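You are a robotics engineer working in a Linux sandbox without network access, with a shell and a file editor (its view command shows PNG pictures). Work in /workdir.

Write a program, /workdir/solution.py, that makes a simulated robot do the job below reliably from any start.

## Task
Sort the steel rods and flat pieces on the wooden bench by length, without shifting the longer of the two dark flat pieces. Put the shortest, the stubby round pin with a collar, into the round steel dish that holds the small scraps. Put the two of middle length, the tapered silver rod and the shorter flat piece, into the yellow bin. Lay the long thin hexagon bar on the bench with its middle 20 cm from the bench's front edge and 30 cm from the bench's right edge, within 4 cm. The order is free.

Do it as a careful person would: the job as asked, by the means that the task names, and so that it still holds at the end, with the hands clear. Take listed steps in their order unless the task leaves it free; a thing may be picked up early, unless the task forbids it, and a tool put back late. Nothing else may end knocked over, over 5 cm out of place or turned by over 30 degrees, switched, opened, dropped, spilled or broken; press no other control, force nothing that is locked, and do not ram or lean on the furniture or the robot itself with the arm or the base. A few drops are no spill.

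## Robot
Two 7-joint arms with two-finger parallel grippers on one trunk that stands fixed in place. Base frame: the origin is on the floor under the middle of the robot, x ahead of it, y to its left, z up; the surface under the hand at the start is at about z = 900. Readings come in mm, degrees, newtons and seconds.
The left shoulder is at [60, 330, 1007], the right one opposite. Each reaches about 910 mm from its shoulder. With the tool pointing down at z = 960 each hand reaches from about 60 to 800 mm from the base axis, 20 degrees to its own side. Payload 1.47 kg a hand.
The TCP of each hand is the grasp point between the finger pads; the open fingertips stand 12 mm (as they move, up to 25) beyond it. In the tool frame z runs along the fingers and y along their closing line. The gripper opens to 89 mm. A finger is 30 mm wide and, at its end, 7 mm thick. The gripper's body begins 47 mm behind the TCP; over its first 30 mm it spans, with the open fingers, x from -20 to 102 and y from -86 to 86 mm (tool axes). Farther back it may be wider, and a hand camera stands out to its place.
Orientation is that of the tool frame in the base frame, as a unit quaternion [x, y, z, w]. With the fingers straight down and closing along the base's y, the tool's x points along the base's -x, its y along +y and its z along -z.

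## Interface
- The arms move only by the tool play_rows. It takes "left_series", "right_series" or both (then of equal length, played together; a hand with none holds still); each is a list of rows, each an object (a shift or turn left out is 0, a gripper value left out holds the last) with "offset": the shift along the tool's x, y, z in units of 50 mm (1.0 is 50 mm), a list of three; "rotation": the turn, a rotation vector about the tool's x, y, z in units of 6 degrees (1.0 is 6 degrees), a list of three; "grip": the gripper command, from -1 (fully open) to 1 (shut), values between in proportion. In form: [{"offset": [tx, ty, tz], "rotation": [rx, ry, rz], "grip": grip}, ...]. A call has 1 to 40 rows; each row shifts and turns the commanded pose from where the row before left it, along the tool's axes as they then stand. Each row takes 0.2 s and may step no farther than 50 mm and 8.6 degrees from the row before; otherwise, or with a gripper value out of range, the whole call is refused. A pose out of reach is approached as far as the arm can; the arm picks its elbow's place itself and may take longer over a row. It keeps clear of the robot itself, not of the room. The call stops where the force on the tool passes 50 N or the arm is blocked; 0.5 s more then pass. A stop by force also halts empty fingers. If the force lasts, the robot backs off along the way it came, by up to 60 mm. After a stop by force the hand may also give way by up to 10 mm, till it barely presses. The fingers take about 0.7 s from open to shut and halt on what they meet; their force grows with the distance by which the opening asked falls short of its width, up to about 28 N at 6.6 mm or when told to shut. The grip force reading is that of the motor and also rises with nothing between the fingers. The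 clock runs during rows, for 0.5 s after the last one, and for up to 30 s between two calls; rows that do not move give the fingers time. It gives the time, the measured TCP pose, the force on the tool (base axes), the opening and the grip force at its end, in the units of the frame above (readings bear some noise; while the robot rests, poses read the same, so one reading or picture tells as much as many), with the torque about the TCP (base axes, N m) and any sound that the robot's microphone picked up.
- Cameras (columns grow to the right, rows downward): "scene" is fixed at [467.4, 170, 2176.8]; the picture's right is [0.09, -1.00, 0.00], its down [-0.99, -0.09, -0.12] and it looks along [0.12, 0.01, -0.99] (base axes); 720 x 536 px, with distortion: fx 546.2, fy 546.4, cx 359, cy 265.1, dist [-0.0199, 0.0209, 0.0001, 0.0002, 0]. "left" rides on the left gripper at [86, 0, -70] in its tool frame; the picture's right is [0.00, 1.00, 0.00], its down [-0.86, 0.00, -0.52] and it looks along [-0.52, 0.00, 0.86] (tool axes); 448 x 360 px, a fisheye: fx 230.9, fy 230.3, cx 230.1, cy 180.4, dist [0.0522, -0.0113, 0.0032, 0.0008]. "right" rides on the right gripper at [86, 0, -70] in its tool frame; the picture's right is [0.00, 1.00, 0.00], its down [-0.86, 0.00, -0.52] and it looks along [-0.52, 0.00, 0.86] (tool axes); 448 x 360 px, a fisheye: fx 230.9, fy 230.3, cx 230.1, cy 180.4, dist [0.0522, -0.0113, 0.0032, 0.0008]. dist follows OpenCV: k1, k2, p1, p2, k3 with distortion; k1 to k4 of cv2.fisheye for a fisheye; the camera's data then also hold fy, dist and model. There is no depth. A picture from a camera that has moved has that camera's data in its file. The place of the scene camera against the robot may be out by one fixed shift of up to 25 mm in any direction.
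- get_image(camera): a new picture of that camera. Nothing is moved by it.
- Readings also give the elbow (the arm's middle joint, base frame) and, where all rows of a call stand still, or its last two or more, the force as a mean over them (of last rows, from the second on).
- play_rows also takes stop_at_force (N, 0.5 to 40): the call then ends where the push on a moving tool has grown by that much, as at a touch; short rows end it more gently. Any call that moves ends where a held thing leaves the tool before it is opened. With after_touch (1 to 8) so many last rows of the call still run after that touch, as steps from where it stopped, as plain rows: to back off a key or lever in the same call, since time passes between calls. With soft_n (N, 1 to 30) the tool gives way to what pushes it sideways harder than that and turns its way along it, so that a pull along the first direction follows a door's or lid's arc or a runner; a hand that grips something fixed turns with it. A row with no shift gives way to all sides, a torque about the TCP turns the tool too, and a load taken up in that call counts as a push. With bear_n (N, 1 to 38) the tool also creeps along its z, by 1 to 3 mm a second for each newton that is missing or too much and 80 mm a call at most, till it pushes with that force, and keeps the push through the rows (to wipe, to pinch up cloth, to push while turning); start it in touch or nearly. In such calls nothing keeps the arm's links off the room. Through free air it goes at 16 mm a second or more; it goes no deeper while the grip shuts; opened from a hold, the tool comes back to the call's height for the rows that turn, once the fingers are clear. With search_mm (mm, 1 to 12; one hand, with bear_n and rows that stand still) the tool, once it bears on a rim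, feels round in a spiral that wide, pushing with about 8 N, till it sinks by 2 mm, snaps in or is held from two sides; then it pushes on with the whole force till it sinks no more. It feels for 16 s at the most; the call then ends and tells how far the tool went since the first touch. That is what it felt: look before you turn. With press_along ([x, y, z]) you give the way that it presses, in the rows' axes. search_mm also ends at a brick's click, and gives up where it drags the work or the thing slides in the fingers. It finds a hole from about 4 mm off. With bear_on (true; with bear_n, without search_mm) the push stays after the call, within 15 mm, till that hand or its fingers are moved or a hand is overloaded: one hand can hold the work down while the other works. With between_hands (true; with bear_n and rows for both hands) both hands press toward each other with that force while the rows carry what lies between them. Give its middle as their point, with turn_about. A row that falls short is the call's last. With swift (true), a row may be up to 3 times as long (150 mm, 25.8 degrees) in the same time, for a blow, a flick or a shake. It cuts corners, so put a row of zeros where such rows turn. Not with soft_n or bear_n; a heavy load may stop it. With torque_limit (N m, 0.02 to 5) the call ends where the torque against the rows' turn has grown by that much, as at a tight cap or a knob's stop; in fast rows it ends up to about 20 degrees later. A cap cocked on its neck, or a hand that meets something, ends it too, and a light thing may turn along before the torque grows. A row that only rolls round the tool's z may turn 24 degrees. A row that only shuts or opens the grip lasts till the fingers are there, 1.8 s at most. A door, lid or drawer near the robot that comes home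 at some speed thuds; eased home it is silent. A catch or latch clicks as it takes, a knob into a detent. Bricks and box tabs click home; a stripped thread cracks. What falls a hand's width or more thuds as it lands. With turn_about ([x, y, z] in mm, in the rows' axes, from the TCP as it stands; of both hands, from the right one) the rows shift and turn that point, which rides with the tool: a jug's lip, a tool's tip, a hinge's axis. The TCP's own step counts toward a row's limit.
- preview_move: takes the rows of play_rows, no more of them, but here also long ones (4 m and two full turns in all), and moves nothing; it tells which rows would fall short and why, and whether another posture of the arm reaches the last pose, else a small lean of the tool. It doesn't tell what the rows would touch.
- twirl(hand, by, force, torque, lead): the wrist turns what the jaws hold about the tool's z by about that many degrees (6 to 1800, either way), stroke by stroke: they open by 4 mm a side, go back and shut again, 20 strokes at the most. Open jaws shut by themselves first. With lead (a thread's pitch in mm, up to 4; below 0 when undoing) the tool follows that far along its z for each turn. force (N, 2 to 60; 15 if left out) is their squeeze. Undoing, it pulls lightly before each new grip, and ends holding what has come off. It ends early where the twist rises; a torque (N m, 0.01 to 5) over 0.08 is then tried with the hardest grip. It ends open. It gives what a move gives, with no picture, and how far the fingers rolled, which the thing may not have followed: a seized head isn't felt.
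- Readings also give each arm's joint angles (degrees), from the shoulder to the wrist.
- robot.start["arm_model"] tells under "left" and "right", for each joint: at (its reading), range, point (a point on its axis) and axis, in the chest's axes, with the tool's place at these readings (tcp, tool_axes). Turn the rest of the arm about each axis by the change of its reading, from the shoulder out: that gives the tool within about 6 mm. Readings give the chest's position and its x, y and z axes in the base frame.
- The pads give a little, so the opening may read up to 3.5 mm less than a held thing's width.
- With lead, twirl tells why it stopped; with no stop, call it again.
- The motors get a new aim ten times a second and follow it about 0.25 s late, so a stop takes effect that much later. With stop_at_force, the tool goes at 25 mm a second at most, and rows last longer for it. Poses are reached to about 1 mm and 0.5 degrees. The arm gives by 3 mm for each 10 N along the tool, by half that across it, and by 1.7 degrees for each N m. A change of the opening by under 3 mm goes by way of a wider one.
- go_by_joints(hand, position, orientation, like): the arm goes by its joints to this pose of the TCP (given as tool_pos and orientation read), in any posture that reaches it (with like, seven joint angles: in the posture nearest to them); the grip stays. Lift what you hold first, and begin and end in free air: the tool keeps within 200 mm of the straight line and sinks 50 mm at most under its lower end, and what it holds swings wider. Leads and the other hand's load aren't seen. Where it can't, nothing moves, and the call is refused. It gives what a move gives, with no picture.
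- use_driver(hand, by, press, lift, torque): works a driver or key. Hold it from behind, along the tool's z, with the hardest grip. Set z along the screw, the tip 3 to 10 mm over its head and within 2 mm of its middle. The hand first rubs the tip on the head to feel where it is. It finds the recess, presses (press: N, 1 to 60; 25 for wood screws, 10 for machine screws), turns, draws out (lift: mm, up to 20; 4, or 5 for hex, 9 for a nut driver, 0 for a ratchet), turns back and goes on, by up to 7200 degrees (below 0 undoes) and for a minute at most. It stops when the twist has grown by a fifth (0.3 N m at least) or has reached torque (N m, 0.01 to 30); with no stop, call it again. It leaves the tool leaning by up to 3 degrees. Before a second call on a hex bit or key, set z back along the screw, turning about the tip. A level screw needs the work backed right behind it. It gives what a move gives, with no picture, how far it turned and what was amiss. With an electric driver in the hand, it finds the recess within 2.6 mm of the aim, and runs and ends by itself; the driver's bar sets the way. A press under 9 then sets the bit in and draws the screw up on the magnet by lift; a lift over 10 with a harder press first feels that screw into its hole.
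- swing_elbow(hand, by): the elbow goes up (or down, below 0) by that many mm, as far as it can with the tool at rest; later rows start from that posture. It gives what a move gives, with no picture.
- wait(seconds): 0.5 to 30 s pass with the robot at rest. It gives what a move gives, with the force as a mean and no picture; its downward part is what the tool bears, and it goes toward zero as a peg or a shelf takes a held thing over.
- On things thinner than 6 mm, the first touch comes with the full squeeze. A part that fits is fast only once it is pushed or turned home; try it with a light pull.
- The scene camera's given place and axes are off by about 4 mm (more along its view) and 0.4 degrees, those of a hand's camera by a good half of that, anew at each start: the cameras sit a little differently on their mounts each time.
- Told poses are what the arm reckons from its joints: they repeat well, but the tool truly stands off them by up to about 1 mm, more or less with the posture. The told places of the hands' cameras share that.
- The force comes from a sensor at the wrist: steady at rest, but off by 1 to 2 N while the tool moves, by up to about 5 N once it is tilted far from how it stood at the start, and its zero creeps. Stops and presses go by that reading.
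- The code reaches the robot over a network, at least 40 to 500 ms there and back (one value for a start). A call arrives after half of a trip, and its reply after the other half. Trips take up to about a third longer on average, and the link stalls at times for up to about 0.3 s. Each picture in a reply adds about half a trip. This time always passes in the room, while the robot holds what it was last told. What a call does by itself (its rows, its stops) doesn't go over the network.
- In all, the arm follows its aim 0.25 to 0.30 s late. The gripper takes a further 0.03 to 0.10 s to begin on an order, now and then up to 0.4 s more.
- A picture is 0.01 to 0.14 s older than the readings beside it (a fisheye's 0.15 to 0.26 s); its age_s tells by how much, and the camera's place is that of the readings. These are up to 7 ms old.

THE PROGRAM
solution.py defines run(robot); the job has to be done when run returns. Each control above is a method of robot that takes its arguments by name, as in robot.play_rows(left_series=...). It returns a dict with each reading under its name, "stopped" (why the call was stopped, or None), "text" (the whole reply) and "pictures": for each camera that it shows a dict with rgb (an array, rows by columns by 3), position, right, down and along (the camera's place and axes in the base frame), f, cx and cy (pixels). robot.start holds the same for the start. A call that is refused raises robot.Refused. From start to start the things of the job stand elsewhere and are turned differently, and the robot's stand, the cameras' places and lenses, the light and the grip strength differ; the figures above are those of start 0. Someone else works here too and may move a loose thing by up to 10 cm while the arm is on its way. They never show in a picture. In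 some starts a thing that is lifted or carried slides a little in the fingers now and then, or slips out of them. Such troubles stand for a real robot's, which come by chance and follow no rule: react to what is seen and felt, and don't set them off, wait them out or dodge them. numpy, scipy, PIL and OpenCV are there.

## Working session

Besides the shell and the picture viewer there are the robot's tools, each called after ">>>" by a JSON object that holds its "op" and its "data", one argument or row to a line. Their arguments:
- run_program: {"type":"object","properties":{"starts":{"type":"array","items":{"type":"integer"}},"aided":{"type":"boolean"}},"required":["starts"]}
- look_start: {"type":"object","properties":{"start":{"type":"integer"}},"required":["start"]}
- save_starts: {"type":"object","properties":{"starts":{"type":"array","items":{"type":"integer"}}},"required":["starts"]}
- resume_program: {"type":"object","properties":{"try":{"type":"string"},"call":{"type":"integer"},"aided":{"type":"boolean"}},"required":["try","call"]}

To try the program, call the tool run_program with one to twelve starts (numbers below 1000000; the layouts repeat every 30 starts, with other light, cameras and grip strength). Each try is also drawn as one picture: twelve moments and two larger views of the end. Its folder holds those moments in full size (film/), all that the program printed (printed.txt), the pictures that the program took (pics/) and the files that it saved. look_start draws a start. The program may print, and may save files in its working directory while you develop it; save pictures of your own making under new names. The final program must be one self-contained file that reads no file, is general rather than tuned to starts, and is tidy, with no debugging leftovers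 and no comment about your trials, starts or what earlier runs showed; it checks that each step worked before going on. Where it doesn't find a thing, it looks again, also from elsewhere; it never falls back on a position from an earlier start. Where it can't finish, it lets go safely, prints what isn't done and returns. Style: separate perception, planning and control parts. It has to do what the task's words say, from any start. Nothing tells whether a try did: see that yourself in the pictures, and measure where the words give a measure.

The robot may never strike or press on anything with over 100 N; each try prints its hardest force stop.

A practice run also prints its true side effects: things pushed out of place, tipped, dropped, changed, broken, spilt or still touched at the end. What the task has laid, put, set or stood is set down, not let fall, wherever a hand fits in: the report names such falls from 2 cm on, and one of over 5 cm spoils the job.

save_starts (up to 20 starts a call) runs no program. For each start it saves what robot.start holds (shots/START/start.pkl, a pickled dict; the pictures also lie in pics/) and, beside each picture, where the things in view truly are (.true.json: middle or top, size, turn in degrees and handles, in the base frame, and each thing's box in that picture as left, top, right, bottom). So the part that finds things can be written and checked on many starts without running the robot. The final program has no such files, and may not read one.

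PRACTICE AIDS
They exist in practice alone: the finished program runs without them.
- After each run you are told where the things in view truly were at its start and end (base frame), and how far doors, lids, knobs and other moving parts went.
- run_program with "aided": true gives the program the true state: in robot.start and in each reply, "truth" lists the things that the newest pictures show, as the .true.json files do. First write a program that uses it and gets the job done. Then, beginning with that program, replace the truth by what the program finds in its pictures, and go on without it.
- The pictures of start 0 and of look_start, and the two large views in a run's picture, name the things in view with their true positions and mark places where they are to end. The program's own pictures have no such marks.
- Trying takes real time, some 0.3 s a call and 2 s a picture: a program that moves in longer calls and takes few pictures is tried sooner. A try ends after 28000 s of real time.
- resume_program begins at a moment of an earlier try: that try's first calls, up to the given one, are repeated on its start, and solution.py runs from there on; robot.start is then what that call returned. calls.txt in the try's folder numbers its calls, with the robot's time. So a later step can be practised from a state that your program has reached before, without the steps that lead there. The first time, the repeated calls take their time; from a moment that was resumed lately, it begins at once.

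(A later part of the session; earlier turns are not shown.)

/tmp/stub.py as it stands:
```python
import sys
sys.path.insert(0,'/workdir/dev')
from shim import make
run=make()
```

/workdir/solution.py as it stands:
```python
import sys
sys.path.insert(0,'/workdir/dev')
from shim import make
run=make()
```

```bash
cd /workdir; cat src/p1_perception.py
```

```text
# ======================================================================================
# Perception
# ======================================================================================

def loft(rings, sides, axis=2):
    """Corners of a body whose sections, at (place, radius), are regular polygons."""
    angles = np.linspace(0, 2 * np.pi, sides, endpoint=False)
    corners = [(r * np.sin(a), r * np.cos(a), place) for place, r in rings for a in angles]
    return np.roll(corners, axis - 2, axis=1)


def slab(xs, ys, zs):
    return np.array(list(product(xs, ys, zs)), float)


def hand_parts(opening):
    """Corners of the parts of a gripper that its camera sees, the two fingertips first."""
    tip, pad = fingertip(opening) - 2.3, opening / 2
    parts = [slab((-15, 15), (pad, pad + 7), (tip - 34, tip)),
             slab((-14, 14), (pad, pad + 11), (tip - 44, tip - 15)),
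             np.vstack([slab((-14, 14), (pad + 2, pad + 16), (tip - 48, tip - 36)),
                        slab((-10, 10), (20, 54 + 0.41 * opening), (-55, -38 - 0.2 * opening))])]
    return [part * (1, sign, 1) for part in parts for sign in (1, -1)] + [slab((-30, 21), (-50, 50), (-70, -47))]


def blur(image, sigma):
    return cv2.GaussianBlur(image, (0, 0), sigma)


def sample(image, pixels):
    """Values of an image at a list or a grid of pixel places."""
    places = pixels.reshape(len(pixels), -1, 2).astype(np.float32)
    return cv2.remap(image, places, None, cv2.INTER_LINEAR).reshape(pixels.shape[:-1] + image.shape[2:])


class Outline:
    """The visible form of a thing: convex parts, and points along their edges. The first part
    of a hollow thing hides nothing."""

    def __init__(self, *parts, spacing=4.0, hollow=False):
        self.parts, self.hollow = parts, hollow
        hulls = [ConvexHull(part) for part in parts]
        self.faces = [np.unique(hull.equations.round(5), axis=0) for hull in hulls[hollow:]]
        edges = []
        for hull in hulls:
            for face, neighbours in enumerate(hull.neighbors):
                for other in neighbours[neighbours > face]:
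                    normals = hull.equations[[face, other], :3]
                    if normals[0] @ normals[1] < 0.9999:
                        a, b = hull.points[np.intersect1d(*hull.simplices[[face, other]])]
                        count = int(np.linalg.norm(b - a) / spacing) + 1
                        edges += [(a + (i + 0.5) / count * (b - a), (b - a) / count, *normals)
                                  for i in range(count)]
        self.points, self.steps, self.left, self.right = np.swapaxes(edges, 0, 1)
        self.sharp = (self.left * self.right).sum(axis=1) < 0.7
        self.middle = (self.points.min(axis=0) + self.points.max(axis=0)) / 2
        self.radius = np.linalg.norm(self.points - self.middle, axis=1).max() + 2

    def hides(self, eye, points):
        """Which points lie behind or within the thing; all is given in its own frame."""
        hidden = np.zeros(len(points), bool)
        near_by = np.linalg.norm(np.cross(unit(points - eye), self.middle - eye), axis=1) < self.radius
        for faces in self.faces if near_by.any() else ():
            near = faces[:, :3] @ eye + faces[:, 3] + 0.2
            far = points[near_by] @ faces[:, :3].T + faces[:, 3] + 0.2
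            crossing = near / (near - far + 1e-12)
            enter = np.where(near > 0, np.where(far > 0, 2.0, crossing), 0.0).max(axis=1)
            hidden[near_by] |= enter < np.where((near <= 0) & (far > 0), crossing, 1.0).min(axis=1)
        return hidden

    def edges(self, eye):
        """Points, steps and weights of the edges that show from a place in the thing's own frame.
        A crease counts less than a silhouette."""
        left, right = ((unit(eye - self.points) * normals).sum(axis=1) for normals in (self.left, self.right))
        weights = np.where(left * right < 0, 1.0, self.sharp * np.clip(np.minimum(left, right), 0, 0.4))
        shown = np.flatnonzero(weights)
        if len(self.parts) > 1:
            shown = shown[~self.hides(eye, self.points[shown])]
        return self.points[shown], self.steps[shown], weights[shown]


OUTLINES = {
    PIN: Outline(loft([(0, 22), (8, 22), (12, 12.5)], 20), loft([(10, 12.5), (90, 12.5)], 20),
                 loft([(88, 18), (103, 18), (107, 11), (109, 2)], 20)),
    ROD: Outline(loft([(-90, 15.5), (-20, 15.5)], 6, axis=0), loft([(-21, 6.6), (90, 5.4)], 12, axis=0)),
    SHORT_FLAT: Outline(slab((-110, 110), (-14.6, 14.6), (-5, 5))),
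    LONG_FLAT: Outline(slab((-150, 150), (-22.5, 22.5), (-4, 4))),
    HEX_BAR: Outline(loft([(-180, 11), (180, 11)], 6, axis=0)),
    DISH: Outline(loft([(0, 62), (DISH_RIM, 75)], 32), loft([(DISH_FLOOR - 1, 60), (DISH_FLOOR, 62)], 32),
                  hollow=True),
    BIN: Outline(*(slab((-113, 115), (70 * side, 73 * side), (0, BIN_RIM)) for side in (1, -1)),
                 *(slab((112, 117), (62.5 * side, 72 * side), (1, BIN_RIM)) for side in (1, -1)),
                 slab((-113, -110), (-73, 73), (0, BIN_RIM)), slab((113, 117), (-72, 72), (0, 69)),
                 slab((-112, 115), (-72, 72), (0.5, 1.5)), spacing=6.0),
}

# How a thing may rest on the bench, and how it is then looked for from above: its pose before it
# is turned and shifted, the span of turns that differ, the heights at which groups of its parts
# show, the play of the fit (three shifts, three turns), and other poses that look much the same.
Posture = namedtuple("Posture", "rest span levels play variants")
LYING, STANDING = (20, 20, 6, 0, 4, 10), (20, 20, 0, 0, 0, 0)


def propped(half_length):
    """With either end resting on something."""
    return [shift(0.36 * half_length * Z) @ turn(Y, slope) for slope in (-21, 21)]


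POSTURES = {
    BIN: [Posture(np.eye(4), 180, [(BIN_RIM, [0, 1])], (30, 30, 1, 0, 0, 15), [turn(Z, 180)])],
    LONG_FLAT: [Posture(shift(4 * Z), 180, [(8, [0])], (20, 20, 0, 0, 0, 10), [])],
    DISH: [Posture(np.eye(4), 1, [(DISH_RIM, [0]), (DISH_FLOOR, [1])], STANDING, [])],
    HEX_BAR: [Posture(shift(9.5 * Z), 180, [(14, [0])], LYING, [])],
    SHORT_FLAT: [Posture(shift(5 * Z), 180, [(14, [0])], LYING, propped(110)),
                 Posture(FLAT_ON_EDGE, 180, [(30, [0])], LYING, [])],
    ROD: [Posture(shift(14 * Z), 360, [(14, [0]), (14, [1])], LYING, propped(90))],
    PIN: [Posture(np.eye(4), 1, [(103, [2]), (8, [0])], STANDING, []),
          Posture(PIN_LYING, 360, [(22, [0]), (22, [1]), (22, [2])], LYING, propped(60))],
}

# How a load may move between the pads: slides and swings to try, the play of the fit, how much each
# millimetre and degree speak against such a move, and the gain in support that proves it.
Slack = namedtuple("Slack", "slides swings play doubts gain")
PIN_SLACK = Slack(range(-42, 13, 6), range(-24, 25, 6), (3, 1, 3, 1, 3, 1), (0.02, 0.04), 0.20)
BAR_SLACK = Slack(range(-24, 25, 8), (-8, 0, 8), (3, 1, 3, 1, 1, 1), (0.16, 0.08), 0.28)


class View:
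    """A picture of a hand's camera, in the measures that set steel and yellow apart from wood."""

    def __init__(self, picture, side, tool, width):
        self.side, self.tool, self.width = side, tool, width
        self.eye = self.told_eye = np.array(picture["position"], float)
        self.axes = unit(np.array([picture[key] for key in ("right", "down", "along")], float))
        self.focal = np.array([picture["f"], picture["fy"]])
        self.centre = np.array([picture["cx"], picture["cy"]])
        self.lens = np.r_[picture["dist"][::-1], 1.0]
        rgb = picture["rgb"].astype(np.float32)
        red, green, blue = np.moveaxis(np.log(blur(rgb, 1.0) + 5), 2, 0)
        warmth = red - blue
        self.warmth = warmth - np.median(warmth[(warmth > 0.58) & (warmth < 1.0)])
        light = np.log(blur(rgb[..., 1], 0.7) + 8)
        grey = np.where(self.warmth < -1.0, np.float32(-1), np.clip((-self.warmth - 0.06) / 0.18, 0, 1))
        yellow = np.clip((green - blue - 0.72) / 0.4, 0, 1)
        # Two measures in units of a clear edge, and how much the colour is that of the material;
        # below zero it is one that the material never shows.
        self.layers = {"steel": np.dstack([light / 0.3, np.minimum(self.warmth, 0.6) / 0.08, grey]),
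                       "yellow": np.dstack([0 * light, yellow / 0.25, yellow])}
        self.open = np.ones(light.shape, np.float32)

    def pixels(self, points):
        seen = (points - self.eye) @ self.axes.T
        across = np.hypot(seen[..., 0], seen[..., 1]) + 1e-9
        angle = np.arctan2(across, seen[..., 2])
        stretch = angle * np.polyval(self.lens, np.minimum(angle, 1.6) ** 2) / across
        return self.centre + self.focal * seen[..., :2] * stretch[..., None]

    def without(self, solids, margin):
        """The open part of the picture, less some convex solids given by their corners."""
        mask = np.ones_like(self.open)
        for corners in solids:
            rays = unit(corners - self.eye)
            middle = unit(rays.mean(axis=0))
            if middle @ self.axes[2] > 0:
                plane = (rays / np.maximum(rays @ middle, 0.05)[:, None]) @ self.axes[:2].T
                ring = corners[cv2.convexHull(plane.astype(np.float32), returnPoints=False)[:, 0]]
                border = np.linspace(ring, np.roll(ring, -1, axis=0), 12, axis=1).reshape(-1, 3)
                cv2.fillPoly(mask, [self.pixels(border).round().astype(np.int32)], 0.0)
        return self.open * cv2.erode(mask, np.ones((2 * margin + 1,) * 2))

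    def adjust(self, error):
        """Take out the error of the camera's mount, and mask the hand and the picture's dark rim."""
        self.eye = self.told_eye - self.tool[:3, :3] @ error
        inner = np.zeros_like(self.open)
        cv2.circle(inner, np.round(self.centre).astype(int), round(1.08 * self.focal[0]), 1.0, -1)
        self.open = np.pad(inner[4:-4, 4:-4], 4)
        self.open = self.without([carry(self.tool, part) for part in hand_parts(self.width)], 3)


def middle_of(name, pose):
    return carry(pose, OUTLINES[name].middle[None])[0]


def posture_of(name, pose):
    return POSTURES[name][0 if upright(pose) else -1]


def pivot_of(name, pose):
    """A level frame in the middle of a thing, with x along it."""
    return shift(middle_of(name, pose)) @ turn(Z, bearing(long_axis(name, pose)))


def layer_of(name):
    return "yellow" if name == BIN else "steel"


def nudge(amounts):
    """The pose of a small shift and turn, given as six numbers."""
    pose = shift(amounts[:3])
    pose[:3, :3] = Rotation.from_rotvec(amounts[3:], degrees=True).as_matrix()
    return pose


class Match:
    """The edges that a thing would show at a pose, and the contrast found across them."""

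    STEP = 0.75     # pixels between the samples across an edge

    def __init__(self, outline, pose, views, others=(), layer="steel", reach=4.0):
        count = round(reach / self.STEP)
        across = np.arange(-count - 6, count + 7) * self.STEP
        self.pose, self.offsets, self.seen = pose, across[6:-6], []
        tones, lengths = [np.zeros((0, len(across), 3))], [[]]
        for view in views:
            if not sample(view.open, view.pixels(carry(pose, outline.points[::12]))).any():
                continue
            points, steps, weights = outline.edges(local(pose, view.eye))
            points, steps = carry(pose, points), steps @ pose[:3, :3].T
            pixels = view.pixels(points)
            along = view.pixels(points + steps) - pixels
            normals = unit(along[:, ::-1] * (1, -1))
            shown = sample(view.open, pixels) > 0.5
            if layer == "yellow":       # a colour shows the silhouette only
                around = view.without([carry(pose, part) for part in outline.parts], 0)
                shown &= np.maximum(*(sample(around, pixels + side * normals) for side in (-1.5, 1.5))) > 0.5
            for other, where in others:
                shown[shown] = ~other.hides(local(where, view.eye), local(where, points[shown]))
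            if shown.any():
                points, pixels, normals = points[shown], pixels[shown], normals[shown]
                tones.append(sample(view.layers[layer], pixels[:, None] + across[:, None] * normals[:, None]))
                lengths.append(weights[shown] * np.linalg.norm(along[shown], axis=1))
                self.seen.append((view, points, pixels, normals))
        tones, self.lengths = np.vstack(tones), np.concatenate(lengths)
        contrast = np.linalg.norm(tones[:, 4:, :2] - tones[:, :-4, :2], axis=2)
        peaked = (contrast / (ndimage.maximum_filter1d(contrast, 7, axis=1) + 1e-6))[:, 4:-4] ** 4
        # The soft edge of a shadow has as much contrast just beside it.
        crisp = np.clip(contrast[:, 4:-4] - np.minimum(contrast[:, :-8], contrast[:, 8:]), 0, None) / 0.7
        plausible = np.minimum(tones[:, 8:-4, 2], tones[:, 4:-8, 2]) > -0.5
        self.evidence = plausible * peaked * crisp ** 2 / (1 + crisp ** 2)
        self.length = self.lengths.sum()
        in_place = self.evidence[:, np.abs(self.offsets) < 1.0].max(axis=1)
        self.support = in_place @ self.lengths / (self.length + 1e-6)

    def correction(self, pivot, play, done):
        """The small move about a pivot that lays the edges best on the contrast. Play is the
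        usual size of each of its six parts, of which some is already done."""
        moves = np.array([pivot @ nudge(amounts) @ inverse(pivot) for amounts in 0.1 * np.eye(6)])
        rates = 10 * np.vstack([((view.pixels(carry(moves, points)) - pixels) * normals).sum(axis=2).T
                                for view, points, pixels, normals in self.seen])
        stiffness, amounts = 1 / (np.square(play) + 1e-6), np.zeros(6)
        for spread in np.geomspace(self.offsets[-1] / 2, 1.0, 8):
            likely = self.evidence * np.exp(-0.5 * ((self.offsets - (rates @ amounts)[:, None]) / spread) ** 2)
            total = likely.sum(axis=1) + 1e-9
            weights = total / (total + 0.5) * self.lengths / (40 * spread)
            amounts = np.linalg.solve(rates.T @ (weights[:, None] * rates) + np.diag(stiffness),
                                      rates.T @ (weights * (likely @ self.offsets) / total) - stiffness * done)
        return amounts


def fit(outline, pose, pivot, play, views, others=(), layer="steel", reaches=(9, 5, 4)):
    """Move a pose, within its play about a pivot, until the outline lies on the edges seen."""
    held, done = inverse(pivot) @ pose, np.zeros(6)
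    for reach in reaches:
        match = Match(outline, pivot @ nudge(done) @ held, views, others, layer, reach)
        if not match.seen:
            return match
        done += match.correction(pivot @ nudge(done), play, done)
    return Match(outline, pivot @ nudge(done) @ held, views, others, layer)


def edge_field(tones):
    """Edges of an image as vectors at twice their angle, so that their sense does not count."""
    dx, dy = (np.atleast_3d(cv2.Sobel(tones, cv2.CV_32F, *order) / 4) for order in ((1, 0), (0, 1)))
    field = np.dstack([(dx * dx - dy * dy).sum(axis=2), (2 * dx * dy).sum(axis=2)])
    return field / (1 + np.linalg.norm(field, axis=2, keepdims=True))


class Chart:
    """Views laid onto level planes over a patch of the bench, to search it as from above."""

    CELL = 3.0

    def __init__(self, views, low, high):
        self.views = views
        xs, ys = (np.arange(a, b, self.CELL) for a, b in zip(low[:2], high[:2]))
        self.places = np.dstack([*np.meshgrid(xs, ys), np.full((len(ys), len(xs)), BENCH_Z)])

    def level(self, height, layer, masks):
        """Edge field and colour at a height, as the mean of the views, where their masks are open."""
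        total = np.zeros(self.places.shape[:2] + (4,), np.float32)
        points = self.places + height * Z
        for view, mask in zip(self.views, masks):
            pixels = view.pixels(points)
            tones = sample(view.layers[layer], pixels)
            weights = unit(view.eye - points)[..., 2:] ** 3 * (sample(mask, pixels) > 0.5)[..., None]
            total += weights * np.dstack([edge_field(tones[..., :2]), tones[..., 2:].clip(0), np.ones_like(weights)])
        total[..., 2] -= 0.3 * total[..., 3]
        return total[..., :3] / (total[..., 3:] + 0.15)

    def stencil(self, corners, size):
        """What the chart shows of a convex part: its edge field, and colour within but not around."""
        inside = np.zeros((3 * size, 3 * size), np.float32)
        outline = cv2.convexHull((corners[:, :2] * 3 / self.CELL + 3 * (size // 2) + 1).round().astype(np.int32))
        inside = cv2.resize(cv2.fillConvexPoly(inside, outline, 1.0), (size, size), interpolation=cv2.INTER_AREA)
        return np.dstack([edge_field(2 * blur(inside, 0.8)), 2 * (inside - blur(inside, 3.0))])

    def guesses(self, name, posture, masks, count):
        """The likeliest places and turns of a thing, as poses on the bench top."""
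        outline = OUTLINES[name]
        levels = {height: self.level(height, layer_of(name), masks) for height, _ in posture.levels}
        size = 2 * int(np.linalg.norm(carry(posture.rest, outline.points)[:, :2], axis=1).max() / self.CELL + 8) + 1
        yaws, scores = np.arange(0, posture.span, 540 / outline.radius), []
        for yaw in yaws:
            stencils = dict.fromkeys(levels, 0)
            for height, chosen in posture.levels:
                corners = carry(turn(Z, yaw) @ posture.rest, np.vstack([outline.parts[i] for i in chosen]))
                stencils[height] = stencils[height] + self.stencil(corners, size)
            scores.append(sum(cv2.matchTemplate(np.pad(levels[height], ((size // 2,) * 2,) * 2 + ((0, 0),)),
                                                stencils[height], cv2.TM_CCORR) for height in levels))
        scores = np.array(scores)
        peaks = np.argwhere(scores == ndimage.maximum_filter(scores, (7, 9, 9), mode="wrap"))
        peaks = peaks[np.argsort(-scores[tuple(peaks.T)])[:count]]
        return [shift(self.places[row, column]) @ turn(Z, yaws[i]) for i, row, column in peaks]


class Sight:
    """Keeps the layout up to date from the pictures of the hands' cameras."""

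    FINGERTIPS = Outline(*hand_parts(FULL_OPENING)[:2], spacing=1.5)
    CHANCE = 0.40       # support that edges of other things may give
    FAMILIAR = 0.06     # support that is added for a thing where it last was
    SURE = 1.8          # least significance for a thing to count as seen

    def __init__(self, layout):
        self.layout = layout
        self.mount_errors = {"left": [], "right": []}

    def view(self, picture, side, tool, width):
        """Prepare a picture. Where it shows the open fingers, they tell how its camera sits."""
        view, errors = View(picture, side, tool, width), self.mount_errors[side]
        if width > FULL_OPENING - 1.5:
            match = fit(self.FINGERTIPS, tool, tool, (3, 3, 3, 0, 0, 0), [view], reaches=(12, 6, 4))
            errors.append(local(tool, match.pose[:3, 3]))
        self.adjust([view])
        return view

    def adjust(self, views):
        for view in views:
            view.adjust(np.median(self.mount_errors[view.side] or [np.zeros(3)], axis=0))

    def find_bench(self, views):
        """The front and the right edge are the innermost long lines on these sides."""
        def innermost(places, strengths):
            last = np.flatnonzero(strengths >= max(0.5 * strengths.max(), 0.25))
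            return places[last[-1]] - 1.5 * Chart.CELL if len(last) else None

        chart = Chart(views, (60, -1000), (850, 600))
        lines = chart.level(0, "steel", [view.open for view in views])[..., 0]
        xs, ys = chart.places[0, :, 0], chart.places[:, 0, 1]
        front = innermost(xs[xs < 550], np.median(lines[ys > -500][:, xs < 550], axis=0))
        if front is None:
            return False
        along = (xs > front + 10) & (xs < front + 320)
        right = innermost(ys[ys < -480], -lines[ys < -480][:, along].mean(axis=1))
        if right is not None:
            self.layout.corner = np.array([front, right, BENCH_Z])
        return right is not None

    def known(self, but=None):
        return [(OUTLINES[name], pose) for name, pose in self.layout.poses.items() if name != but]

    def merit(self, match):
        return (match.support - self.CHANCE) * match.length

    def significance(self, match, familiar=False):
        return (match.support + familiar * self.FAMILIAR - self.CHANCE) * np.sqrt(match.length)

    def possible(self, name, pose):
        """Whether a thing could be there: over the bench, and not within another one."""
        shape = SHAPES[name]
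        core = carry(pose, (shape.skin() + np.roll(shape.skin(), 2, axis=0)) / 2)
        x, y, _ = middle_of(name, pose) - self.layout.corner
        overlaps = [SHAPES[other].distance(local(where, core)) < -1
                    for other, where in self.layout.poses.items() if other not in (name, BIN, DISH)]
        return 0 < x < BENCH_DEPTH and y > 0 and np.any(overlaps or [[False]], axis=0).mean() < 0.2

    def perches(self, name):
        """Poses in which a chart would not show a piece: in its container, or the rod along a flat piece."""
        known, postures = self.layout.poses, POSTURES[name]
        if name == PIN and DISH in known:
            floor = known[DISH] @ shift(DISH_FLOOR * Z)
            yield from (floor @ shift((x, y, 0)) for x, y in product((-20, 0, 20), repeat=2))
            yield from (floor @ shift(5 * Z) @ turn(Z, yaw) @ postures[1].rest for yaw in range(0, 360, 20))
        if name in (SHORT_FLAT, ROD) and BIN in known:
            for (y, yaw), facing in product([(y, 0) for y in range(-48, 49, 16)] + [(0, -18), (0, 18)],
                                            range(0, postures[0].span, 180)):
                yield known[BIN] @ shift((0, y, BIN_FLOOR)) @ turn(Z, yaw + facing) @ postures[0].rest
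        for flat in (SHORT_FLAT, LONG_FLAT) if name == ROD else ():
            for along, facing in product((-20, 0, 20), (0, 180)) if flat in known else ():
                yield known[flat] @ shift((along, 0, SHAPES[flat].high[2])) @ turn(Z, facing) @ postures[0].rest

    def note(self, name, pose):
        """Record where a thing is. A piece that is nearly flat on the ground, or sunk into it,
        lies flat on it."""
        posture, pivot = posture_of(name, pose), pivot_of(name, pose)
        ground = (*pivot[:2, 3], self.layout.ground(pivot[:3, 3]))
        flat = shift(ground) @ turn(Z, bearing(pivot[:3, 0])) @ posture.rest
        nearly = pose[2, 3] - flat[2, 3] < 5 and apart(flat, pose)[1] < 3
        self.layout.poses[name] = flat if posture.play == LYING and nearly else pose

    def locate(self, name, chart):
        """Look for a thing on a chart and where it last was; note where it is, or forget it."""
        outline, others = OUTLINES[name], self.known(but=name)
        solids = [carry(pose, part) for other, pose in others if not other.hollow for part in other.parts]
        masks = [view.without(solids, 2) for view in chart.views]
        starts = [(place @ variant @ posture.rest, place, posture.play) for posture in POSTURES[name]
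                  for rank, place in enumerate(chart.guesses(name, posture, masks, 8))
                  for variant in [np.eye(4)] + posture.variants * (rank < 4)]
        before = self.layout.poses.pop(name, None)
        starts += [(pose, pivot_of(name, pose), np.multiply(posture_of(name, pose).play, 0.5))
                   for pose in [*self.perches(name), before] if pose is not None]
        best, best_significance = None, self.SURE
        for pose, pivot, play in starts:
            reaches = (22, 9, 4) if name == BIN else (9, 5, 4)
            match = fit(outline, pose, pivot, play, chart.views, others, layer_of(name), reaches)
            familiar = pose is before
            significance = self.significance(match, familiar)
            better = significance > best_significance and match.length > 150
            if better and (familiar or self.possible(name, match.pose)):
                best, best_significance = match.pose, significance
        if best is not None:
            self.note(name, best)

    def survey(self, views):
        """Find all things anew."""
        self.adjust(views)
        chart = Chart(views, self.layout.corner - 10, self.layout.corner + (BENCH_DEPTH - 8, BENCH_LENGTH, 0))
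        for name in POSTURES:
            self.locate(name, chart)
        self.map_clutter(views)

    def in_place(self, view, name, load):
        """Whether the bin or the dish, partly hidden by the load, still stands where it did; if so,
        a close view tells its place more exactly."""
        before = self.layout.poses[name]
        others = self.known(but=name) + [(OUTLINES[load.name], view.tool @ load.hold)]
        match = fit(OUTLINES[name], before, pivot_of(name, before), (3, 3, 0, 0, 0, 1.5), [view], others,
                    layer_of(name), reaches=(12, 6, 4))
        still = match.support > self.CHANCE and apart(match.pose, before)[0] < 9
        if still:
            self.layout.poses[name] = match.pose
        return still

    def confirm(self, view, name):
        """Whether a piece still is where it was rather than along or beside that place; if so,
        a close view tells its place more exactly."""
        before = self.layout.poses[name]
        pivot, found = pivot_of(name, before) if name == PIN else before, []
        offsets = [x * X for x in range(-98, 99, 14)] + [y * Y for y in (-30, -20, -10, -4, 4, 10, 20, 30)]
        for offset in offsets:
            start = pivot @ shift(offset)
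            match = fit(OUTLINES[name], start @ inverse(pivot) @ before, start, (4, 5, 0.7, 0, 0.3, 3), [view],
                        self.known(but=name), reaches=(12, 6, 4))
            distance, angle = apart(match.pose, before)
            familiar = distance < 9 and angle < 4
            found.append((self.merit(match) + familiar * self.FAMILIAR * match.length - distance / 2, familiar, match))
        _, familiar, match = max(found, key=lambda entry: entry[0])
        still = familiar and match.support > self.CHANCE and match.length > 200
        if still:
            self.layout.poses[name] = match.pose
        return still

    def in_hand(self, view, load):
        """How the load sits now. It counts as having slid along or swung between the pads only
        if that explains the picture much better."""
        name, slack = load.name, PIN_SLACK if load.name == PIN else BAR_SLACK
        pads = shift((0, 0, 12.0 if name == PIN else load.hold[2, 3]))
        along = long_axis(name, load.hold) * (1, 0, 1)

        def tried(slide, swing, play=slack.play):
            hold = pads @ turn(Y, swing) @ inverse(pads) @ shift(slide * along) @ load.hold
            return fit(OUTLINES[name], view.tool @ hold, view.tool @ pads, play, [view], reaches=(14, 6, 4))

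        def plausibility(match):
            return self.significance(match) - np.dot(slack.doubts, apart(match.pose, view.tool @ load.hold))

        best = max((tried(slide, swing) for slide, swing in product(slack.slides, slack.swings)), key=plausibility)
        changed = plausibility(best) > 0 and best.support - tried(0, 0, (2, 1, 2, 1, 1, 1)).support > slack.gain
        return load._replace(hold=inverse(view.tool) @ best.pose) if changed else load

    def map_clutter(self, views):
        """Whatever else stands on the bench fills the space where no view shows bare wood."""
        cell, origin = 10.0, self.layout.corner
        points = origin + cell * np.moveaxis(np.indices((66, 150, 27)), 0, -1)
        bare, strange = np.zeros((2, *points.shape[:3]), bool)
        solids = [carry(pose, part) for outline, pose in self.known() for part in outline.parts]
        for view in views:
            pixels = view.pixels(points)
            shown = sample(view.without(solids, 3), pixels) > 0.5
            wooden = np.abs(sample(blur(view.warmth, 1.5), pixels)) < 0.15
            bare |= shown & wooden
            strange |= shown & ~wooden
        filled = strange & ~bare
        off_the_wall = points[..., 0, 0] < origin[0] + BENCH_DEPTH - 30
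        footprints = ndimage.binary_opening(filled[:, :, :3].all(axis=2) & off_the_wall, np.ones((3, 3)))
        filled &= ndimage.binary_dilation(footprints, iterations=2)[..., None] & (points[..., 2] < BENCH_Z + 155)
        distances = ndimage.distance_transform_edt(~filled) * cell - cell / 2 if filled.any() else None
        self.layout.clutter = None if distances is None else (origin, cell, distances)
```

```bash
cd /workdir; cp /tmp/stub.py solution.py; cat dev/tr.sh; ls runs | tail -8
```

```text
#!/bin/bash
sed -e 's/steel offcut[0-9]->\[[^]]*\] [-0-9.]* [0-9]*//g; s/stopped in row \([0-9]*\) ([a-z]* hand): the force on the tool changed.*pose now/FORCE\1/; s/; the commanded pose is now the measured one//; s/stop_at_force/saf/; s/\.0\([],]\)/\1/g' /workdir/runs/$1/trace.txt | cut -c1-${2:-200}
023_start57
023_start58
024_start113
024_start117
024_start147
024_start57
024_start83
024_start87
```

>>> {"op": "run_program", "data": {
  "starts": [57,87,147,83,177,143],
  "aided": true
}}

```text
start 57: the program ran to its end; ended at 377 s after 185 calls; force stops 0; side effects: none; picture: runs/025_start57/film.png
truly, at the start (base frame, mm): locating pin middle [647.0, 102.0, 955.0], turned 73.0 degrees; scrap dish middle [901.0, 57.0, 921.0], turned 109.0 degrees; drift pin middle [431.0, -194.0, 914.0], turned -177.0 degrees; offcut bin middle [613.0, 289.0, 962.0], turned 25.0 degrees; sawn flat bar middle [603.0, -91.0, 912.0], turned -90.0 degrees; hexagon bar middle [570.0, -240.0, 910.0], turned -180.0 degrees; fitting bench top top [675.0, -120.0, 900.0], turned -90.0 degrees; flat bar middle [570.0, -60.0, 904.0], turned -180.0 degrees
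truly, at the end (base frame, mm): locating pin middle [900.0, 56.0, 969.0], turned 37.0 degrees; scrap dish middle [901.0, 57.0, 921.0], turned 109.0 degrees; drift pin middle [613.0, 290.0, 928.0], turned 114.0 degrees; offcut bin middle [613.0, 289.0, 962.0], turned 25.0 degrees; sawn flat bar middle [611.0, 287.0, 909.0], turned -65.0 degrees; hexagon bar middle [548.0, -446.0, 910.0], turned 135.0 degrees; fitting bench top top [675.0, -120.0, 900.0], turned -90.0 degrees; flat bar middle [570.0, -60.0, 904.0], turned 180.0 degrees; vice jaw middle [355.0, 620.0, 970.0], slid to -0.0 (shut 0.0, open 80.0); vice screw bar middle [280.0, 620.0, 946.0], turned to -0.0 degrees (shut 0.0, open 200.0)
truly, parts that move: vice jaw slides from 0 (shut) to 80 (open) mm: -0 at the start, -0 to -0 on the way, -0 at the end; vice screw bar turns from 0 (shut) to 200 (open) degrees: -0 at the start, -0 to -0 on the way, -0 at the end
PLAN shorter flat piece left final 4.84 tilt 14
PLAN tapered rod left final 4.4 tilt 7
PLAN hexagon bar right final 0.0 tilt 0
PLAN collared pin left final 8.82 tilt 40
Done: the collared pin is at its goal.
Done: the shorter flat piece is at its goal.
Done: the tapered rod is at its goal.
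Done: the hexagon bar is at its goal.

start 87: the program ran to its end; ended at 487 s after 245 calls; force stops 0; side effects: none; picture: runs/025_start87/film.png
truly, at the start (base frame, mm): locating pin middle [647.0, 102.0, 955.0], turned 73.0 degrees; scrap dish middle [901.0, 57.0, 921.0], turned 109.0 degrees; drift pin middle [431.0, -194.0, 914.0], turned -177.0 degrees; offcut bin middle [613.0, 289.0, 962.0], turned 25.0 degrees; sawn flat bar middle [602.0, -91.0, 912.0], turned -90.0 degrees; hexagon bar middle [570.0, -240.0, 910.0], turned 180.0 degrees; fitting bench top top [675.0, -120.0, 900.0], turned -90.0 degrees; flat bar middle [570.0, -60.0, 904.0], turned 180.0 degrees
truly, at the end (base frame, mm): locating pin middle [902.0, 56.0, 969.0], turned 37.0 degrees; scrap dish middle [901.0, 57.0, 921.0], turned 109.0 degrees; drift pin middle [610.0, 287.0, 928.0], turned 114.0 degrees; offcut bin middle [613.0, 288.0, 962.0], turned 24.0 degrees; sawn flat bar middle [616.0, 289.0, 909.0], turned -66.0 degrees; hexagon bar middle [546.0, -445.0, 910.0], turned -136.0 degrees; fitting bench top top [675.0, -120.0, 900.0], turned -90.0 degrees; flat bar middle [570.0, -60.0, 904.0], turned 180.0 degrees; vice jaw middle [355.0, 620.0, 970.0], slid to -0.0 (shut 0.0, open 80.0); vice screw bar middle [280.0, 620.0, 946.0], turned to -0.0 degrees (shut 0.0, open 200.0)
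truly, parts that move: vice jaw slides from 0 (shut) to 80 (open) mm: -0 at the start, -0 to -0 on the way, -0 at the end; vice screw bar turns from 0 (shut) to 200 (open) degrees: -0 at the start, -0 to -0 on the way, -0 at the end
PLAN shorter flat piece left final 5.06 tilt 14
PLAN tapered rod left final 4.7 tilt 7
Looking again: the tapered rod was not met as planned.
PLAN tapered rod left final 3.07 tilt 22
PLAN hexagon bar right final 0.0 tilt 0
PLAN collared pin left final 8.12 tilt 40
Done: the collared pin is at its goal.
Done: the shorter flat piece is at its goal.
Done: the tapered rod is at its goal.
Done: the hexagon bar is at its goal.

start 147: the program ran to its end; ended at 376 s after 186 calls; force stops 0; side effects: none; picture: runs/025_start147/film.png
truly, at the start (base frame, mm): locating pin middle [647.0, 102.0, 955.0], turned 73.0 degrees; scrap dish middle [901.0, 57.0, 921.0], turned 109.0 degrees; drift pin middle [431.0, -194.0, 914.0], turned -177.0 degrees; offcut bin middle [613.0, 289.0, 962.0], turned 25.0 degrees; sawn flat bar middle [603.0, -91.0, 912.0], turned -90.0 degrees; hexagon bar middle [570.0, -240.0, 910.0], turned -180.0 degrees; fitting bench top top [675.0, -120.0, 900.0], turned -90.0 degrees; flat bar middle [570.0, -60.0, 904.0], turned -180.0 degrees
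truly, at the end (base frame, mm): locating pin middle [899.0, 57.0, 969.0], turned 41.0 degrees; scrap dish middle [901.0, 57.0, 921.0], turned 109.0 degrees; drift pin middle [613.0, 293.0, 928.0], turned 113.0 degrees; offcut bin middle [613.0, 289.0, 962.0], turned 25.0 degrees; sawn flat bar middle [613.0, 290.0, 909.0], turned -65.0 degrees; hexagon bar middle [546.0, -444.0, 910.0], turned 135.0 degrees; fitting bench top top [675.0, -120.0, 900.0], turned -90.0 degrees; flat bar middle [570.0, -60.0, 904.0], turned -180.0 degrees; vice jaw middle [355.0, 620.0, 970.0], slid to -0.0 (shut 0.0, open 80.0); vice screw bar middle [280.0, 620.0, 946.0], turned to -0.0 degrees (shut 0.0, open 200.0)
truly, parts that move: vice jaw slides from 0 (shut) to 80 (open) mm: -0 at the start, -0 to -0 on the way, -0 at the end; vice screw bar turns from 0 (shut) to 200 (open) degrees: -0 at the start, -0 to -0 on the way, -0 at the end
PLAN shorter flat piece left final 4.86 tilt 14
PLAN tapered rod left final 4.07 tilt 7
PLAN hexagon bar right final 0.0 tilt 0
PLAN collared pin left final 7.99 tilt 40
Done: the collared pin is at its goal.
Done: the shorter flat piece is at its goal.
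Done: the tapered rod is at its goal.
Done: the hexagon bar is at its goal.

start 83: the program ran to its end; ended at 717 s after 351 calls; force stops 0; side effects: none; picture: runs/025_start83/film.png
truly, at the start (base frame, mm): locating pin middle [769.0, 152.0, 955.0], turned 86.0 degrees; scrap dish middle [933.0, 196.0, 921.0], turned 179.0 degrees; drift pin middle [504.0, -89.0, 914.0], turned 179.0 degrees; offcut bin middle [581.0, 432.0, 962.0], turned -37.0 degrees; sawn flat bar middle [653.0, 9.0, 912.0], turned -90.0 degrees; hexagon bar middle [620.0, -140.0, 910.0], turned 180.0 degrees; fitting bench top top [725.0, -20.0, 900.0], turned -90.0 degrees; flat bar middle [620.0, 40.0, 904.0], turned 180.0 degrees; vice jaw middle [405.0, 720.0, 970.0], slid to -0.0 (shut 0.0, open 80.0); vice screw bar middle [330.0, 720.0, 946.0], turned to -0.0 degrees (shut 0.0, open 200.0)
truly, at the end (base frame, mm): locating pin middle [934.0, 196.0, 969.0], turned 84.0 degrees; scrap dish middle [933.0, 196.0, 921.0], turned 179.0 degrees; drift pin middle [583.0, 433.0, 917.0], turned 54.0 degrees; offcut bin middle [582.0, 431.0, 962.0], turned -36.0 degrees; sawn flat bar middle [583.0, 434.0, 934.0], turned 54.0 degrees; hexagon bar middle [597.0, -345.0, 910.0], turned -135.0 degrees; fitting bench top top [725.0, -20.0, 900.0], turned -90.0 degrees; flat bar middle [620.0, 40.0, 904.0], turned 180.0 degrees; vice screw bar middle [330.0, 720.0, 946.0], turned to -0.0 degrees (shut 0.0, open 200.0); vice jaw middle [405.0, 720.0, 970.0], slid to -0.0 (shut 0.0, open 80.0)
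truly, parts that move: vice jaw slides from 0 (shut) to 80 (open) mm: -0 at the start, -0 to -0 on the way, -0 at the end; vice screw bar turns from 0 (shut) to 200 (open) degrees: -0 at the start, -0 to -0 on the way, -0 at the end
PLAN collared pin left final 3.76 tilt 45
PLAN shorter flat piece left final 4.77 tilt 7
Looking again: the shorter flat piece is not where it was.
PLAN hexagon bar right final 0.0 tilt 0
PLAN tapered rod left final 1.7 tilt 0
PLAN shorter flat piece right RELAY 1.0 tilt 22
PLAN shorter flat piece left final 4.17 tilt 0
Looking again: the shorter flat piece has slipped from the fingers.
PLAN shorter flat piece left final 4.14 tilt 0
Done: the collared pin is at its goal.
Done: the shorter flat piece is at its goal.
Done: the tapered rod is at its goal.
Done: the hexagon bar is at its goal.

start 177: the program ran to its end; ended at 355 s after 186 calls; force stops 0; side effects: none; picture: runs/025_start177/film.png
truly, at the start (base frame, mm): locating pin middle [647.0, 102.0, 955.0], turned 73.0 degrees; scrap dish middle [901.0, 57.0, 921.0], turned 109.0 degrees; drift pin middle [431.0, -194.0, 914.0], turned -177.0 degrees; offcut bin middle [613.0, 289.0, 962.0], turned 25.0 degrees; sawn flat bar middle [602.0, -91.0, 912.0], turned -90.0 degrees; hexagon bar middle [570.0, -240.0, 910.0], turned 180.0 degrees; fitting bench top top [675.0, -120.0, 900.0], turned -90.0 degrees; flat bar middle [570.0, -60.0, 904.0], turned 180.0 degrees
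truly, at the end (base frame, mm): locating pin middle [899.0, 58.0, 969.0], turned 37.0 degrees; scrap dish middle [901.0, 57.0, 921.0], turned 109.0 degrees; drift pin middle [614.0, 292.0, 928.0], turned 114.0 degrees; offcut bin middle [613.0, 289.0, 962.0], turned 25.0 degrees; sawn flat bar middle [613.0, 289.0, 909.0], turned -65.0 degrees; hexagon bar middle [549.0, -450.0, 910.0], turned -135.0 degrees; fitting bench top top [675.0, -120.0, 900.0], turned -90.0 degrees; flat bar middle [570.0, -60.0, 904.0], turned 180.0 degrees; vice jaw middle [355.0, 620.0, 970.0], slid to -0.0 (shut 0.0, open 80.0); vice screw bar middle [280.0, 620.0, 946.0], turned to -0.0 degrees (shut 0.0, open 200.0)
truly, parts that move: vice jaw slides from 0 (shut) to 80 (open) mm: -0 at the start, -0 to -0 on the way, -0 at the end; vice screw bar turns from 0 (shut) to 200 (open) degrees: -0 at the start, -0 to -0 on the way, -0 at the end
PLAN shorter flat piece left final 4.92 tilt 14
PLAN tapered rod left final 3.88 tilt 7
PLAN hexagon bar right final 0.0 tilt 0
PLAN collared pin left final 7.68 tilt 40
Done: the collared pin is at its goal.
Done: the shorter flat piece is at its goal.
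Done: the tapered rod is at its goal.
Done: the hexagon bar is at its goal.

start 143: the program ran to its end; ended at 434 s after 224 calls; force stops 0; side effects: none; picture: runs/025_start143/film.png
truly, at the start (base frame, mm): locating pin middle [769.0, 152.0, 955.0], turned 86.0 degrees; scrap dish middle [933.0, 196.0, 921.0], turned 179.0 degrees; drift pin middle [504.0, -89.0, 914.0], turned 179.0 degrees; offcut bin middle [581.0, 432.0, 962.0], turned -37.0 degrees; sawn flat bar middle [653.0, 9.0, 912.0], turned -90.0 degrees; hexagon bar middle [620.0, -140.0, 910.0], turned 180.0 degrees; fitting bench top top [725.0, -20.0, 900.0], turned -90.0 degrees; flat bar middle [620.0, 40.0, 904.0], turned 180.0 degrees; vice jaw middle [405.0, 720.0, 970.0], slid to -0.0 (shut 0.0, open 80.0); vice screw bar middle [330.0, 720.0, 946.0], turned to -0.0 degrees (shut 0.0, open 200.0)
truly, at the end (base frame, mm): locating pin middle [931.0, 198.0, 969.0], turned 85.0 degrees; scrap dish middle [933.0, 196.0, 921.0], turned 179.0 degrees; drift pin middle [582.0, 438.0, 928.0], turned -128.0 degrees; offcut bin middle [584.0, 436.0, 962.0], turned -37.0 degrees; sawn flat bar middle [584.0, 437.0, 909.0], turned -127.0 degrees; hexagon bar middle [594.0, -347.0, 910.0], turned 135.0 degrees; fitting bench top top [725.0, -20.0, 900.0], turned -90.0 degrees; flat bar middle [620.0, 40.0, 904.0], turned 180.0 degrees; vice screw bar middle [330.0, 720.0, 946.0], turned to -0.0 degrees (shut 0.0, open 200.0); vice jaw middle [405.0, 720.0, 970.0], slid to -0.0 (shut 0.0, open 80.0)
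truly, parts that move: vice jaw slides from 0 (shut) to 80 (open) mm: -0 at the start, -0 to -0 on the way, -0 at the end; vice screw bar turns from 0 (shut) to 200 (open) degrees: -0 at the start, -0 to -0 on the way, -0 at the end
PLAN collared pin left final 3.86 tilt 45
PLAN shorter flat piece left final 4.74 tilt 7
PLAN tapered rod left final 1.95 tilt 7
Looking again: the tapered rod was not met as planned.
PLAN tapered rod left final 2.17 tilt 0
PLAN hexagon bar right final 0.0 tilt 0
Done: the collared pin is at its goal.
Done: the shorter flat piece is at its goal.
Done: the tapered rod is at its goal.
Done: the hexagon bar is at its goal.
```

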